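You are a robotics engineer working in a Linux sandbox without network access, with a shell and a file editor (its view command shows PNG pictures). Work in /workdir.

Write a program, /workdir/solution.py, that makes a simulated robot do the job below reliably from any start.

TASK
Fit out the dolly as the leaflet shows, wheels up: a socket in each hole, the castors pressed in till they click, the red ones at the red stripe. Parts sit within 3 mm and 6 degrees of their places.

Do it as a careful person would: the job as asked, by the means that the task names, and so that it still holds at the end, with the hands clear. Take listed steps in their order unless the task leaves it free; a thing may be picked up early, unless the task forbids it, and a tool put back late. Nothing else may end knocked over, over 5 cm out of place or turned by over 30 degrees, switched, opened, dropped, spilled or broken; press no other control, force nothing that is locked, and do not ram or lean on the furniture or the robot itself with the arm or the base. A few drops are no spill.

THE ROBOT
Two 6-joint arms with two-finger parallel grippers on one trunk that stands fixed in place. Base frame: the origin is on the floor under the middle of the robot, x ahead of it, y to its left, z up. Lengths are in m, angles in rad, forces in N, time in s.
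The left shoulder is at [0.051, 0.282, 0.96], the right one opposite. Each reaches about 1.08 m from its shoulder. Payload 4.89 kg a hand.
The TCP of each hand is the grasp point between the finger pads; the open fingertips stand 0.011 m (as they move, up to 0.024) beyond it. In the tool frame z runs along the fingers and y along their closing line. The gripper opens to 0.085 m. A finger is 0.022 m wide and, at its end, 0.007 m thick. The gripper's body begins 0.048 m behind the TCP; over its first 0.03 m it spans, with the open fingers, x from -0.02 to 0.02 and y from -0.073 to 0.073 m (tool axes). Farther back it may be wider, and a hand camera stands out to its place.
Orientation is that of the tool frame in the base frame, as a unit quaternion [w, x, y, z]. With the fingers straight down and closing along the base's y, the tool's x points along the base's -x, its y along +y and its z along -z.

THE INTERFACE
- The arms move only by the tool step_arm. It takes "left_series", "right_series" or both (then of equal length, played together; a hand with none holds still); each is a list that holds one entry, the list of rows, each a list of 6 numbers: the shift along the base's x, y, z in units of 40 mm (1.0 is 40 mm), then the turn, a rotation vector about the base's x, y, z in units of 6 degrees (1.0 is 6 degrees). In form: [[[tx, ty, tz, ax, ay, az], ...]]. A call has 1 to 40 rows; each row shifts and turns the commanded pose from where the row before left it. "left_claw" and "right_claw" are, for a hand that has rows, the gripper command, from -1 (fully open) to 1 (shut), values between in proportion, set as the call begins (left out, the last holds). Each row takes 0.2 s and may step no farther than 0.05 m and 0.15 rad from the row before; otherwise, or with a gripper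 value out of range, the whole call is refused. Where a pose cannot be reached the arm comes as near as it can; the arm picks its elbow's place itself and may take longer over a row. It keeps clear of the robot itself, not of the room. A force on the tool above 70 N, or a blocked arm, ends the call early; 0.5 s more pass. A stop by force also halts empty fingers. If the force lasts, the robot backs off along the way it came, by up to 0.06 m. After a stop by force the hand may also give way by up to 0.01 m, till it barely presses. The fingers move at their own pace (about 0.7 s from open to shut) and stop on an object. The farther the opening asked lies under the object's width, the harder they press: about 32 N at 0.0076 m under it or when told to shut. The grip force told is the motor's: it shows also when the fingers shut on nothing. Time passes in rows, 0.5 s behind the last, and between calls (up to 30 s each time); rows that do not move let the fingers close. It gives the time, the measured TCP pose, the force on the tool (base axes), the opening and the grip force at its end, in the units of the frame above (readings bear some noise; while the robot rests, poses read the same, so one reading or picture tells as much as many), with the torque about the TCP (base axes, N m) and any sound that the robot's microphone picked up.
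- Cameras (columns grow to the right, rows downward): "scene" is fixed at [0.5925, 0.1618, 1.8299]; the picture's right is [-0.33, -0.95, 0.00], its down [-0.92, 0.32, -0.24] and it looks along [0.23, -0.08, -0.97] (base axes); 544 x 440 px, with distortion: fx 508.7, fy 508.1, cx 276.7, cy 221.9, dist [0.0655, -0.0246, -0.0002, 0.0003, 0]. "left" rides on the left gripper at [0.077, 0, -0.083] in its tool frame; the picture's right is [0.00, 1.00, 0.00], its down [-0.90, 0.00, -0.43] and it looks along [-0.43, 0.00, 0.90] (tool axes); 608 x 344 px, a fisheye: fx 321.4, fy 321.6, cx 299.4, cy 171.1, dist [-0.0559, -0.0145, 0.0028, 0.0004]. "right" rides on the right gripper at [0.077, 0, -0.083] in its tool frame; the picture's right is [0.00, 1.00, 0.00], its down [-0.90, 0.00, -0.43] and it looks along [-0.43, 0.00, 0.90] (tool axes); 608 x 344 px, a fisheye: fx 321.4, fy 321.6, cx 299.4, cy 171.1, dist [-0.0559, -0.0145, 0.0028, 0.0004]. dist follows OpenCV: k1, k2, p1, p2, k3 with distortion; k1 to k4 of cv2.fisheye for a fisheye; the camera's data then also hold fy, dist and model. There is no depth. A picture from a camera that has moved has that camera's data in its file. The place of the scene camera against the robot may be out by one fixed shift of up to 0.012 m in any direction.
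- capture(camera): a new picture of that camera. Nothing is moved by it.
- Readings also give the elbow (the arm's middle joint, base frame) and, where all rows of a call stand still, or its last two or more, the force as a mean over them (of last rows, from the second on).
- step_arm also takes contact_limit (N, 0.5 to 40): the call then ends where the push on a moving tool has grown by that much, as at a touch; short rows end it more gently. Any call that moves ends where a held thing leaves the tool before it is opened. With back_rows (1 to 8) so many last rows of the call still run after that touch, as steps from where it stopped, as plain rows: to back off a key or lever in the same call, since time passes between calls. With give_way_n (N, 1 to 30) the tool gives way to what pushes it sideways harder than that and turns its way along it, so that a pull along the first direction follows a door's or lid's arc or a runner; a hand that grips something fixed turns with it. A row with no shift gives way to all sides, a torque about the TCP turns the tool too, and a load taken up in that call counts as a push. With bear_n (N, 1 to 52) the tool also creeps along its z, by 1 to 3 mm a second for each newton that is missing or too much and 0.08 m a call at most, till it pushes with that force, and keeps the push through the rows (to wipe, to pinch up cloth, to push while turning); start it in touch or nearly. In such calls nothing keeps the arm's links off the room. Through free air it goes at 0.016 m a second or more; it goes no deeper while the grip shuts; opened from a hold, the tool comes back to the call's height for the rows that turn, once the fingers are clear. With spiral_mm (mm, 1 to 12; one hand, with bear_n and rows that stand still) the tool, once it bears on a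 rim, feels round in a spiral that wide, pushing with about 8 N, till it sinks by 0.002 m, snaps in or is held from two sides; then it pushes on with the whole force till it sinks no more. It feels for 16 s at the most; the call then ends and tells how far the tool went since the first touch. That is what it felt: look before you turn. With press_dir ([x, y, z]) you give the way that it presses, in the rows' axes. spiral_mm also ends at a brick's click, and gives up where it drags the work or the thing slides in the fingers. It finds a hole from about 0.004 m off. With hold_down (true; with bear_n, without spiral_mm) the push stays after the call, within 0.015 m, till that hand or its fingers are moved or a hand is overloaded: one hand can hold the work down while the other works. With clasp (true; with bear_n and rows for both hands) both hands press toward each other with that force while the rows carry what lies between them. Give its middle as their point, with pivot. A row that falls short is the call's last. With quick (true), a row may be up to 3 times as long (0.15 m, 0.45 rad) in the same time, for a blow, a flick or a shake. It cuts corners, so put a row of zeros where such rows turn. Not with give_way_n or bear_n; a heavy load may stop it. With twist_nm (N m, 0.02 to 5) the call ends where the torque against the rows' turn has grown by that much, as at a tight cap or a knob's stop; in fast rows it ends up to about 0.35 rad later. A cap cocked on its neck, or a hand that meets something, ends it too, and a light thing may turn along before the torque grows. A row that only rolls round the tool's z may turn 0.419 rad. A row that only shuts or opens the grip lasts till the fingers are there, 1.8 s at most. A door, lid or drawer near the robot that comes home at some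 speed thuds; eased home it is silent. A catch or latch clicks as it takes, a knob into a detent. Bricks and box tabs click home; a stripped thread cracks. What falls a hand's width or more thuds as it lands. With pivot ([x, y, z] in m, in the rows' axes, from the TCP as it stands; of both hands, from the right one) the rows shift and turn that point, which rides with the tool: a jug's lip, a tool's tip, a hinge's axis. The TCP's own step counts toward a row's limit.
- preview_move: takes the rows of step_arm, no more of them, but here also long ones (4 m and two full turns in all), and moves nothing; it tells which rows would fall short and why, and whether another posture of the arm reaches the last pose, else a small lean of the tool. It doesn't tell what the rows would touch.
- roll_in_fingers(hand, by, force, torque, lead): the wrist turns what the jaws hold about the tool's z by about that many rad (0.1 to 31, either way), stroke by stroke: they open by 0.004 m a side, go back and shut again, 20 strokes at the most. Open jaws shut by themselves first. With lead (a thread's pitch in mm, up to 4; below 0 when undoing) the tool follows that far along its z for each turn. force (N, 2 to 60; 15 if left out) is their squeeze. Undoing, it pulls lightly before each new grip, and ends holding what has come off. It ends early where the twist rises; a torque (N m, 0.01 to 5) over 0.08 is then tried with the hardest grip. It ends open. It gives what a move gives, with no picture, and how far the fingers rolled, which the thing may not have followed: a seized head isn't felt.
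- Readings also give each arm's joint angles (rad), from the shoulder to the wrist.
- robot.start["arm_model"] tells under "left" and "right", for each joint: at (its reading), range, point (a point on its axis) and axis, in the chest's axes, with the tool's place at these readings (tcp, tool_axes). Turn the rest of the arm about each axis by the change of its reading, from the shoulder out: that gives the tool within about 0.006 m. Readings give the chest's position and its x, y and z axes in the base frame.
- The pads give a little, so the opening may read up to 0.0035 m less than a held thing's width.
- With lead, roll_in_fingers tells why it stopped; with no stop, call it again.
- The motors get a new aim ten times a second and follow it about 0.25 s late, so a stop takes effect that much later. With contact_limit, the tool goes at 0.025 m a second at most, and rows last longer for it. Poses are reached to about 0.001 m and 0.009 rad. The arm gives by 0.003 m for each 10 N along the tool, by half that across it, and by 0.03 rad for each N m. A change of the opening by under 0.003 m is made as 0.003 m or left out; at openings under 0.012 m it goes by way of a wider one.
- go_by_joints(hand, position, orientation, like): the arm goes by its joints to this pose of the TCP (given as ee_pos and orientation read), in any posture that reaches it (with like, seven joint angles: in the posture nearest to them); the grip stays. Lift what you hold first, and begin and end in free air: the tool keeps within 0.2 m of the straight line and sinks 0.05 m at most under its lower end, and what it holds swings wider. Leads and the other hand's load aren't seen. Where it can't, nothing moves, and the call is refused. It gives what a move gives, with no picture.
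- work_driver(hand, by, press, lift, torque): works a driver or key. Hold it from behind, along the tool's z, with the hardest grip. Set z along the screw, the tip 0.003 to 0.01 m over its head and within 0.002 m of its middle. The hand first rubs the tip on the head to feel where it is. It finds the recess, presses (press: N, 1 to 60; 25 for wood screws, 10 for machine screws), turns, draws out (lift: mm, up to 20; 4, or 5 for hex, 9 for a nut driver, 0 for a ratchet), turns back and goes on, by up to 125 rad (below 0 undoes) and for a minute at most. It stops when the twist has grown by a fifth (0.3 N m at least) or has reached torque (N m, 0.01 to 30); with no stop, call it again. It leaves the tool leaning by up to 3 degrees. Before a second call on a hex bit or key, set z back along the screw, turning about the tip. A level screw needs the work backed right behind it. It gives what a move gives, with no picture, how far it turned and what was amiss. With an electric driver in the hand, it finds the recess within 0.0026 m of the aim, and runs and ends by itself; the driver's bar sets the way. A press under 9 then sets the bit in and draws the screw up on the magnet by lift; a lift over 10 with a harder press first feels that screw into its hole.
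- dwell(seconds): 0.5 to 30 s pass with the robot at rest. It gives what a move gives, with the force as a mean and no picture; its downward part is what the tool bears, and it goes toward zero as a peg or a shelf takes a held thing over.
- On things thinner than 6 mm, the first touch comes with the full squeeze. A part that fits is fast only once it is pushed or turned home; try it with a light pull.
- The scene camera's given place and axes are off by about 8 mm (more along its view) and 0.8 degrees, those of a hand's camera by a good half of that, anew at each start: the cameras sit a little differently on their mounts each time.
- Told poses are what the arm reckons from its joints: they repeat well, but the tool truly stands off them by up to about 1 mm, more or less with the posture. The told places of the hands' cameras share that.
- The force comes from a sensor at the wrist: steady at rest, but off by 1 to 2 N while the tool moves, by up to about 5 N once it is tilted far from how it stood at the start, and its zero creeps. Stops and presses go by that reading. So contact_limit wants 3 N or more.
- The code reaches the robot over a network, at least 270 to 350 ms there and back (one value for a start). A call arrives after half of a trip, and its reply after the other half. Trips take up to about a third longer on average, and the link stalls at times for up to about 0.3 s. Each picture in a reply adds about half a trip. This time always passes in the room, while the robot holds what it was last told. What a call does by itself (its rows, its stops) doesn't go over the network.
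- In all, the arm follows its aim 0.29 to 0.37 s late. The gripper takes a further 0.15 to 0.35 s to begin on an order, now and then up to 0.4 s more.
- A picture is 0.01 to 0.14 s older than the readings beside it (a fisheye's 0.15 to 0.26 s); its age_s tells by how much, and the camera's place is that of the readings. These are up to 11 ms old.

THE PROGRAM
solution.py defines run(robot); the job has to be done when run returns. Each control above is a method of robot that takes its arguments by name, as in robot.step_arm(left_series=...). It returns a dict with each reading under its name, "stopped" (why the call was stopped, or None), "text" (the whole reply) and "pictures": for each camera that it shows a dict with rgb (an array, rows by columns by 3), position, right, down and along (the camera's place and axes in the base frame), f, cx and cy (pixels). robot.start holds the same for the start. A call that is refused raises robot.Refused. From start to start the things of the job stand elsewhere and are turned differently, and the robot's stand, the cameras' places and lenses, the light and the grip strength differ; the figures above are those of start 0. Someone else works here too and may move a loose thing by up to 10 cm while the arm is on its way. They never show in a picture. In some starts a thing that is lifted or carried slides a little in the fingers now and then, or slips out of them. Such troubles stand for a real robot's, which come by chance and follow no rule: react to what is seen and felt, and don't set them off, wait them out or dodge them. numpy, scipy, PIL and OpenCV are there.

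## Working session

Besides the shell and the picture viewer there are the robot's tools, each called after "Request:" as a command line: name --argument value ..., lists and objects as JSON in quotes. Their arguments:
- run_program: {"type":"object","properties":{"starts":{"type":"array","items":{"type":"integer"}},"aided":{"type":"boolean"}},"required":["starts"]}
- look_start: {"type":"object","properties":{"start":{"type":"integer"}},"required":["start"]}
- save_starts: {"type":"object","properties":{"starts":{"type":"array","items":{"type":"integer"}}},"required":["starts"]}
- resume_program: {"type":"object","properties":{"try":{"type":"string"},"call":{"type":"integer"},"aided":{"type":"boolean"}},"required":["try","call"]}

Start 0 reads:
t: 0.0
left_ee_pos: [0.4976, 0.2581, 1.0912]
left_orientation: [0.0, 0.001, 1.0, 0.0]
left_contact_force: [0.0, 0.0, 0.0]
left_moment: [0.0, 0.0, 0.0]
left_grip_width: 0.0851
left_gripper_force: 0.1
left_joint angles: [0.063, -0.099, 0.0, 1.798, 1.698, 1.571, 0.063]
left_elbow: [0.0179, 0.416, 1.3828]
right_ee_pos: [0.5406, -0.1478, 1.0714]
right_orientation: [0.0, 0.001, 1.0, 0.0]
right_contact_force: [0.0, 0.0, 0.0]
right_moment: [0.0, 0.0, 0.0]
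right_grip_width: 0.0851
right_gripper_force: 0.0
right_joint angles: [0.271, 0.119, 0.0, 1.628, 1.745, 1.571, 0.272]
right_elbow: [0.1061, -0.4, 1.3821]
chest position: [-0.0, 0.0, 0.9599]
chest axes: [[1.0, -0.0004, 0.0], [0.0004, 1.0, 0.0], [0.0, 0.0, 1.0]]
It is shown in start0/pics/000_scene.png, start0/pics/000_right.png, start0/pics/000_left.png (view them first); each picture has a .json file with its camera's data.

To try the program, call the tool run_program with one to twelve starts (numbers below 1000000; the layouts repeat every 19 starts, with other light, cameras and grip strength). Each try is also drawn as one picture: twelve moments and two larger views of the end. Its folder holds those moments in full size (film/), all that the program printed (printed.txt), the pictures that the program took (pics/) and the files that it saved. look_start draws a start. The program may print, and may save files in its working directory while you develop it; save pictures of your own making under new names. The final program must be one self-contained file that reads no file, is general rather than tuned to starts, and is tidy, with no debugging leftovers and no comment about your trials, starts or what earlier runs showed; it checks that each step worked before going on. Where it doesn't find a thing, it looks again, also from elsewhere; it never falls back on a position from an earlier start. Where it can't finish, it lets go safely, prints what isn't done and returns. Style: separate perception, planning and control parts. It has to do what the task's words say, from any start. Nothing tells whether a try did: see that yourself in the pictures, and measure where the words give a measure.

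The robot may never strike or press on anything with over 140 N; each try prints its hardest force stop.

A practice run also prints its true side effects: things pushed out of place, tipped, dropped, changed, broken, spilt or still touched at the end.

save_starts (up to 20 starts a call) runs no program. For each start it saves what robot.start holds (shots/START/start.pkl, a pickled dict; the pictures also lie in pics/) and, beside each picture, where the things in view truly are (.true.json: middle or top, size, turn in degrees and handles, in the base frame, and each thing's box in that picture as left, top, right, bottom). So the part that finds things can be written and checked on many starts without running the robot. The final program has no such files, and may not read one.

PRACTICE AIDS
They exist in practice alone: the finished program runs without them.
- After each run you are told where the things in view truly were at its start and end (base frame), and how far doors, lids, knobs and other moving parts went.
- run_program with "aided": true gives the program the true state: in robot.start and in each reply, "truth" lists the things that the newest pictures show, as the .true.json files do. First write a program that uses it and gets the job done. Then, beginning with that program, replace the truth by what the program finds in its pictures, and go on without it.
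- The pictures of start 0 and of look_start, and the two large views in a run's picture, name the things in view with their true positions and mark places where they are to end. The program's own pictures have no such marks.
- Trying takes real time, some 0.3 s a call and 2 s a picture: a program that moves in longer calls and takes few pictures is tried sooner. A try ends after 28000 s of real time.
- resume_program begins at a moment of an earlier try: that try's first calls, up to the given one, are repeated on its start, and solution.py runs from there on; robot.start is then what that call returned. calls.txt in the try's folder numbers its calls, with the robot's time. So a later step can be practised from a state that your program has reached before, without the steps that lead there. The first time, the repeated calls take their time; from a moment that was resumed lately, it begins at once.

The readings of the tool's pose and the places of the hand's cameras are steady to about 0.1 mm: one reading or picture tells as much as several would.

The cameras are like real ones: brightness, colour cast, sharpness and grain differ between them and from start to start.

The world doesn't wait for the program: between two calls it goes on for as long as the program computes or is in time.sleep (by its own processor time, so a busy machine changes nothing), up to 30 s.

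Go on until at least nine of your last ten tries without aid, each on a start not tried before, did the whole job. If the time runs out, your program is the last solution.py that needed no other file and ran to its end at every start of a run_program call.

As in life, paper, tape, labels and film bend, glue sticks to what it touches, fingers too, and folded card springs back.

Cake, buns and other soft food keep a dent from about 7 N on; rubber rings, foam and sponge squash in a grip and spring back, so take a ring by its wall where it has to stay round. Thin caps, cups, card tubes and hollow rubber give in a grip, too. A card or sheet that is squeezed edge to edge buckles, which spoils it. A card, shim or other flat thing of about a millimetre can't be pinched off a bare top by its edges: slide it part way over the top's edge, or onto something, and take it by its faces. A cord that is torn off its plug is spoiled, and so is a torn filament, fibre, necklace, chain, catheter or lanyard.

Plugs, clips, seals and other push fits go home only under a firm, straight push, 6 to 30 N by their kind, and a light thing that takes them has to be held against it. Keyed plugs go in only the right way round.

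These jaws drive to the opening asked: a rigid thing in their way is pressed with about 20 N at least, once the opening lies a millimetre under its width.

```bash
cd /workdir; ls -laR . | head -50; cat start0/pics/*.json; nproc; free -g; python3 -c "import cv2, scipy, numpy; print(cv2.__version__, scipy.__version__, numpy.__version__)"
```

```text
.:
total 16
drwxr-xr-x  4 agent agent 4096 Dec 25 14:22 .
drwxr-xr-x 22 root  root  4096 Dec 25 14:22 ..
drwxr-xr-x  2 agent agent 4096 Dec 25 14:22 pics
drwxr-xr-x  3 agent agent 4096 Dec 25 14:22 start0

./pics:
total 8
drwxr-xr-x 2 agent agent 4096 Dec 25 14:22 .
drwxr-xr-x 4 agent agent 4096 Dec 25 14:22 ..

./start0:
total 12
drwxr-xr-x 3 agent agent 4096 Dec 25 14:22 .
drwxr-xr-x 4 agent agent 4096 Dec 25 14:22 ..
drwxr-xr-x 2 agent agent 4096 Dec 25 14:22 pics

./start0/pics:
total 880
drwxr-xr-x 2 agent agent   4096 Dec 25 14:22 .
drwxr-xr-x 3 agent agent   4096 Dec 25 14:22 ..
-rw-r--r-- 1 agent agent    273 Jan  1  1970 000_left.json
-rw-r--r-- 1 agent agent 249833 Jan  1  1970 000_left.png
-rw-r--r-- 1 agent agent    273 Jan  1  1970 000_right.json
-rw-r--r-- 1 agent agent 243662 Jan  1  1970 000_right.png
-rw-r--r-- 1 agent agent    276 Jan  1  1970 000_scene.json
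-rw-r--r-- 1 agent agent 382225 Jan  1  1970 000_scene.png
{"position": [0.419, 0.2575, 1.1745], "right": [0.0017, 1.0, -0.0004], "down": [0.9024, -0.0014, 0.4307], "along": [0.4307, -0.0012, -0.9024], "f": 321.4, "cx": 299.4, "cy": 171.1, "fy": 321.6, "dist": [-0.0559, -0.0145, 0.0028, 0.0004], "model": "fisheye", "age_s": 0.248}{"position": [0.4633, -0.1493, 1.1534], "right": [0.002, 1.0, 0.0003], "down": [0.9026, -0.0019, 0.4302], "along": [0.4302, -0.0006, -0.9026], "f": 321.4, "cx": 299.4, "cy": 171.1, "fy": 321.6, "dist": [-0.0559, -0.0145, 0.0028, 0.0004], "model": "fisheye", "age_s": 0.233}{"position": [0.5925, 0.1618, 1.8299], "right": [-0.326, -0.9454, 0.0], "down": [-0.9173, 0.3163, -0.242], "along": [0.2288, -0.0789, -0.9703], "f": 508.7, "cx": 276.7, "cy": 221.9, "fy": 508.1, "dist": [0.0655, -0.0246, -0.0002, 0.0003, 0], "model": "radial", "age_s": 0.054}2
               total        used        free      shared  buff/cache   available
Mem:               3           0           3           0           0           3
Swap:              0           0           0
4.12.0 1.16.1 2.3.5
```

View /workdir/start0/pics/000_scene.png

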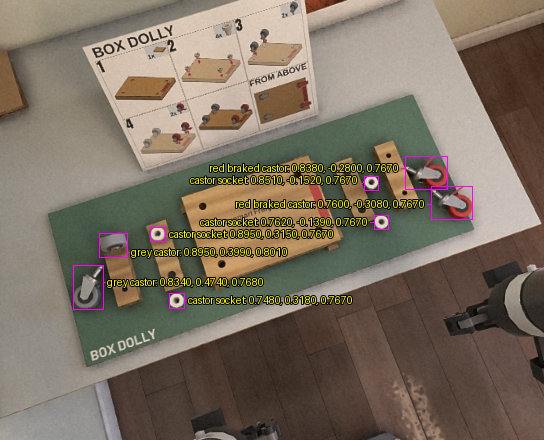

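View /workdir/start0/pics/000_right.png

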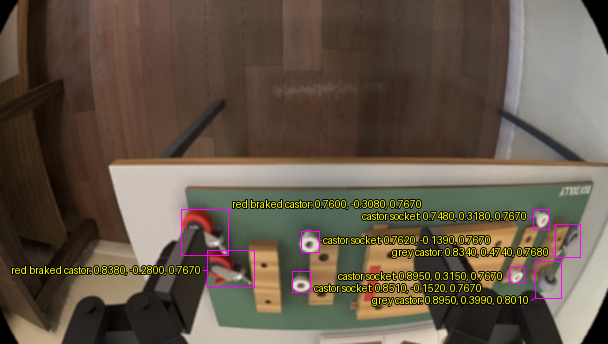

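View /workdir/start0/pics/000_left.png

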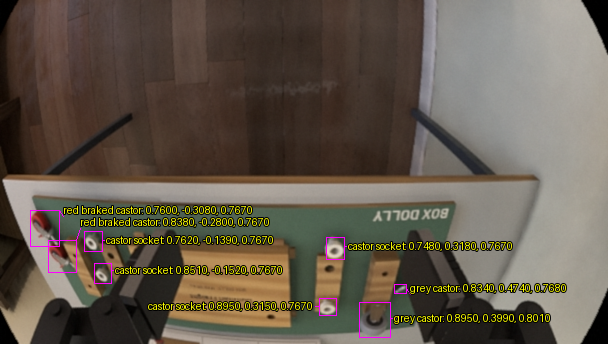

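Request:
save_starts --starts '[0,1,2,3,4,5,6,7,8,9,10,11,12,13,14,15,16,17,18]'

```text
shots/0: start.pkl, pics/000_scene.true.json, pics/000_right.true.json, pics/000_left.true.json
shots/1: start.pkl, pics/000_scene.true.json, pics/000_right.true.json, pics/000_left.true.json
shots/2: start.pkl, pics/000_scene.true.json, pics/000_right.true.json, pics/000_left.true.json
shots/3: start.pkl, pics/000_scene.true.json, pics/000_right.true.json, pics/000_left.true.json
shots/4: start.pkl, pics/000_scene.true.json, pics/000_right.true.json, pics/000_left.true.json
shots/5: start.pkl, pics/000_scene.true.json, pics/000_right.true.json, pics/000_left.true.json
shots/6: start.pkl, pics/000_scene.true.json, pics/000_right.true.json, pics/000_left.true.json
shots/7: start.pkl, pics/000_scene.true.json, pics/000_right.true.json, pics/000_left.true.json
shots/8: start.pkl, pics/000_scene.true.json, pics/000_right.true.json, pics/000_left.true.json
shots/9: start.pkl, pics/000_scene.true.json, pics/000_right.true.json, pics/000_left.true.json
shots/10: start.pkl, pics/000_scene.true.json, pics/000_right.true.json, pics/000_left.true.json
shots/11: start.pkl, pics/000_scene.true.json, pics/000_right.true.json, pics/000_left.true.json
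shots/12: start.pkl, pics/000_scene.true.json, pics/000_right.true.json, pics/000_left.true.json
shots/13: start.pkl, pics/000_scene.true.json, pics/000_right.true.json, pics/000_left.true.json
shots/14: start.pkl, pics/000_scene.true.json, pics/000_right.true.json, pics/000_left.true.json
shots/15: start.pkl, pics/000_scene.true.json, pics/000_right.true.json, pics/000_left.true.json
shots/16: start.pkl, pics/000_scene.true.json, pics/000_right.true.json, pics/000_left.true.json
shots/17: start.pkl, pics/000_scene.true.json, pics/000_right.true.json, pics/000_left.true.json
shots/18: start.pkl, pics/000_scene.true.json, pics/000_right.true.json, pics/000_left.true.json
```

```bash
cd /workdir; ls -R shots/0; cat shots/0/pics/000_scene.true.json; echo; python3 -c "
import pickle
s=pickle.load(open('shots/0/start.pkl','rb'))
for k,v in s.items():
    if k=='pictures':
        for c,p in v.items(): print(c,{a:(b if a!='rgb' else b.shape) for a,b in p.items()})
    else: print(k,':',v)
"
```

```text
shots/0:
pics
start.pkl

shots/0/pics:
000_left.json
000_left.png
000_left.true.json
000_right.json
000_right.png
000_right.true.json
000_scene.json
000_scene.png
000_scene.true.json
{"time_s": 0.0, "things": [{"name": "castor socket", "centre": [0.895, 0.315, 0.767], "size": [0.028, 0.028, 0.03], "yaw": -90.0, "tilt": 0, "foot_top_z": [0.752, 0.782], "box": [150, 227, 165, 241]}, {"name": "castor socket", "centre": [0.748, 0.318, 0.767], "size": [0.028, 0.028, 0.03], "yaw": -165.0, "tilt": 0, "foot_top_z": [0.752, 0.782], "box": [169, 293, 184, 308]}, {"name": "castor socket", "centre": [0.851, -0.152, 0.767], "size": [0.028, 0.028, 0.03], "yaw": 50.0, "tilt": 0, "foot_top_z": [0.752, 0.782], "box": [364, 176, 378, 190]}, {"name": "castor socket", "centre": [0.762, -0.139, 0.767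], "size": [0.028, 0.028, 0.03], "yaw": 12.0, "tilt": 0, "foot_top_z": [0.752, 0.782], "box": [374, 215, 388, 229]}, {"name": "grey castor", "centre": [0.895, 0.399, 0.801], "size": [0.054, 0.032, 0.091], "yaw": -90.0, "tilt": 0, "foot_top_z": [0.756, 0.847], "box": [99, 233, 127, 257]}, {"name": "grey castor", "centre": [0.834, 0.474, 0.768], "size": [0.054, 0.032, 0.091], "yaw": -142.0, "tilt": 91, "foot_top_z": [0.751, 0.785], "box": [73, 265, 103, 309]}, {"name": "red braked castor", "centre": [0.838, -0.28, 0.767], "size": [0.066, 0.032, 0.091], "yaw": -49.0, "tilt": 91, "foot_top_z": [0.75, 0.785], "box": [405, 156, 447, 189]}, {"name": "red braked castor", "centre": [0.76, -0.308, 0.767], "size": [0.066, 0.032, 0.091], "yaw": -65.0, "tilt": 91, "foot_top_z": [0.75, 0.785], "box": [431, 186, 472, 219]}]}
stopped : None
text : t: 0.0
left_ee_pos: [0.4976, 0.2581, 1.0912]
left_orientation: [0.0, 0.001, 1.0, 0.0]
left_contact_force: [0.0, 0.0, 0.0]
left_moment: [0.0, 0.0, 0.0]
left_grip_width: 0.0851
left_gripper_force: 0.1
left_joint angles: [0.063, -0.099, 0.0, 1.798, 1.698, 1.571, 0.063]
left_elbow: [0.0179, 0.416, 1.3828]
right_ee_pos: [0.5406, -0.1478, 1.0714]
right_orientation: [0.0, 0.001, 1.0, 0.0]
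right_contact_force: [0.0, 0.0, 0.0]
right_moment: [0.0, 0.0, 0.0]
right_grip_width: 0.0851
right_gripper_force: 0.0
right_joint angles: [0.271, 0.119, 0.0, 1.628, 1.745, 1.571, 0.272]
right_elbow: [0.1061, -0.4, 1.3821]
chest position: [-0.0, 0.0, 0.9599]
chest axes: [[1.0, -0.0004, 0.0], [0.0004, 1.0, 0.0], [0.0, 0.0, 1.0]]
t : 0.0
left_ee_pos : [0.4976, 0.2581, 1.0912]
left_orientation : [0.0, 0.001, 1.0, 0.0]
left_contact_force : [0.0, 0.0, 0.0]
left_moment : [0.0, 0.0, 0.0]
left_grip_width : 0.0851
left_gripper_force : 0.1
left_joint angles : [0.063, -0.099, 0.0, 1.798, 1.698, 1.571, 0.063]
left_elbow : [0.0179, 0.416, 1.3828]
right_ee_pos : [0.5406, -0.1478, 1.0714]
right_orientation : [0.0, 0.001, 1.0, 0.0]
right_contact_force : [0.0, 0.0, 0.0]
right_moment : [0.0, 0.0, 0.0]
right_grip_width : 0.0851
right_gripper_force : 0.0
right_joint angles : [0.271, 0.119, 0.0, 1.628, 1.745, 1.571, 0.272]
right_elbow : [0.1061, -0.4, 1.3821]
chest position : [-0.0, 0.0, 0.9599]
chest axes : [[1.0, -0.0004, 0.0], [0.0004, 1.0, 0.0], [0.0, 0.0, 1.0]]
scene {'position': array([0.5925, 0.1618, 1.8299]), 'right': array([-0.326 , -0.9454,  0.    ]), 'down': array([-0.9173,  0.3163, -0.242 ]), 'along': array([ 0.2288, -0.0789, -0.9703]), 'f': 508.7, 'cx': 276.7, 'cy': 221.9, 'fy': 508.1, 'dist': array([ 0.0655, -0.0246, -0.0002,  0.0003,  0.    ]), 'model': 'radial', 'age_s': 0.054, 'rgb': (440, 544, 3)}
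right {'position': array([ 0.4633, -0.1493,  1.1534]), 'right': array([2.e-03, 1.e+00, 3.e-04]), 'down': array([ 0.9026, -0.0019,  0.4302]), 'along': array([ 4.302e-01, -6.000e-04, -9.026e-01]), 'f': 321.4, 'cx': 299.4, 'cy': 171.1, 'fy': 321.6, 'dist': array([-0.0559, -0.0145,  0.0028,  0.0004]), 'model': 'fisheye', 'age_s': 0.233, 'rgb': (344, 608, 3)}
left {'position': array([0.419 , 0.2575, 1.1745]), 'right': array([ 1.7e-03,  1.0e+00, -4.0e-04]), 'down': array([ 0.9024, -0.0014,  0.4307]), 'along': array([ 0.4307, -0.0012, -0.9024]), 'f': 321.4, 'cx': 299.4, 'cy': 171.1, 'fy': 321.6, 'dist': array([-0.0559, -0.0145,  0.0028,  0.0004]), 'model': 'fisheye', 'age_s': 0.248, 'rgb': (344, 608, 3)}
arm_model : {'left': {'at': [0.06266, -0.09948, 0.0, 1.79751, 1.69768, 1.57062, 0.06196], 'range': [[-2.96706, 2.96706], [-1.65806, 1.95477], [0.0, 0.0], [0.03491, 2.86234], [-1.15192, 4.76475], [-2.96706, 2.96706], [-3.05433, 3.05433]], 'point': [[0.06, 0.42, 0.0], [0.0514, 0.2823, 0.0], [0.0514, 0.2823, 0.0], [0.0174, 0.4157, 0.4229], [0.4055, 0.3913, 0.3732], [0.3975, 0.2646, 0.3732], [0.4973, 0.2583, 0.2732]], 'axis': [[0.0, 0.0, -1.0], [0.0626, 0.998, 0.0], [0.0, 0.0, 0.0], [0.0626, 0.998, 0.0], [-0.0626, -0.998, 0.0], [0.998, -0.0626, -0.0001], [0.0001, 0.0002, 1.0]], 'slides': [False, False, False, False, False, False, False], 'tcp': [0.4973, 0.2583, 0.1312], 'tool_axes': [[-1.0, 0.0006, 0.0001], [0.0006, 1.0, -0.0002], [-0.0001, -0.0002, -1.0]]}, 'right': {'at': [0.27035, 0.11816, 0.0, 1.62804, 1.74568, 1.57027, 0.2714], 'range': [[-2.96706, 2.96706], [-1.65806, 1.95477], [0.0, 0.0], [0.03491, 2.86234], [-1.15192, 4.76475], [-2.96706, 2.96706], [-3.05433, 3.05433]], 'point': [[0.06, -0.42, 0.0], [0.0231, -0.287, 0.0], [0.0231, -0.287, 0.0], [0.1064, -0.3999, 0.422], [0.4784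, -0.2968, 0.3536], [0.4445, -0.1744, 0.3536], [0.5408, -0.1476, 0.2536]], 'axis': [[0.0, 0.0, 1.0], [-0.2671, 0.9637, 0.0], [0.0, 0.0, 0.0], [-0.2671, 0.9637, 0.0], [0.2671, -0.9637, 0.0], [-0.9637, -0.2671, 0.0005], [-0.0006, 0.0004, -1.0]], 'slides': [False, False, False, False, False, False, False], 'tcp': [0.5407, -0.1476, 0.1115], 'tool_axes': [[-1.0, 0.0011, 0.0006], [0.0011, 1.0, 0.0004], [-0.0006, 0.0004, -1.0]]}}
```

```bash
cd /workdir; mkdir -p v; python3 -c "
import pickle,cv2,numpy as np
ims=[]
for i in range(19):
    s=pickle.load(open(f'shots/{i}/start.pkl','rb'))
    im=s['pictures']['scene']['rgb'][:,:,::-1].copy()
    cv2.putText(im,str(i),(5,25),0,0.9,(0,255,255),2)
    ims.append(im)
print([i.shape for i in ims])
ims.append(ims[0]*0)
for k in range(0,20,6):
    g=ims[k:k+6]
    while len(g)<6: g.append(ims[0]*0)
    cv2.imwrite(f'v/scenes{k}.png',np.vstack([np.hstack(g[:3]),np.hstack(g[3:])]))
cv2.imwrite('v/s0.png',cv2.resize(ims[0],None,fx=3,fy=3,interpolation=cv2.INTER_CUBIC))
"
```

```text
[(440, 544, 3), (440, 544, 3), (440, 544, 3), (440, 544, 3), (440, 544, 3), (440, 544, 3), (440, 544, 3), (440, 544, 3), (440, 544, 3), (440, 544, 3), (440, 544, 3), (440, 544, 3), (440, 544, 3), (440, 544, 3), (440, 544, 3), (440, 544, 3), (440, 544, 3), (440, 544, 3), (440, 544, 3)]
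```

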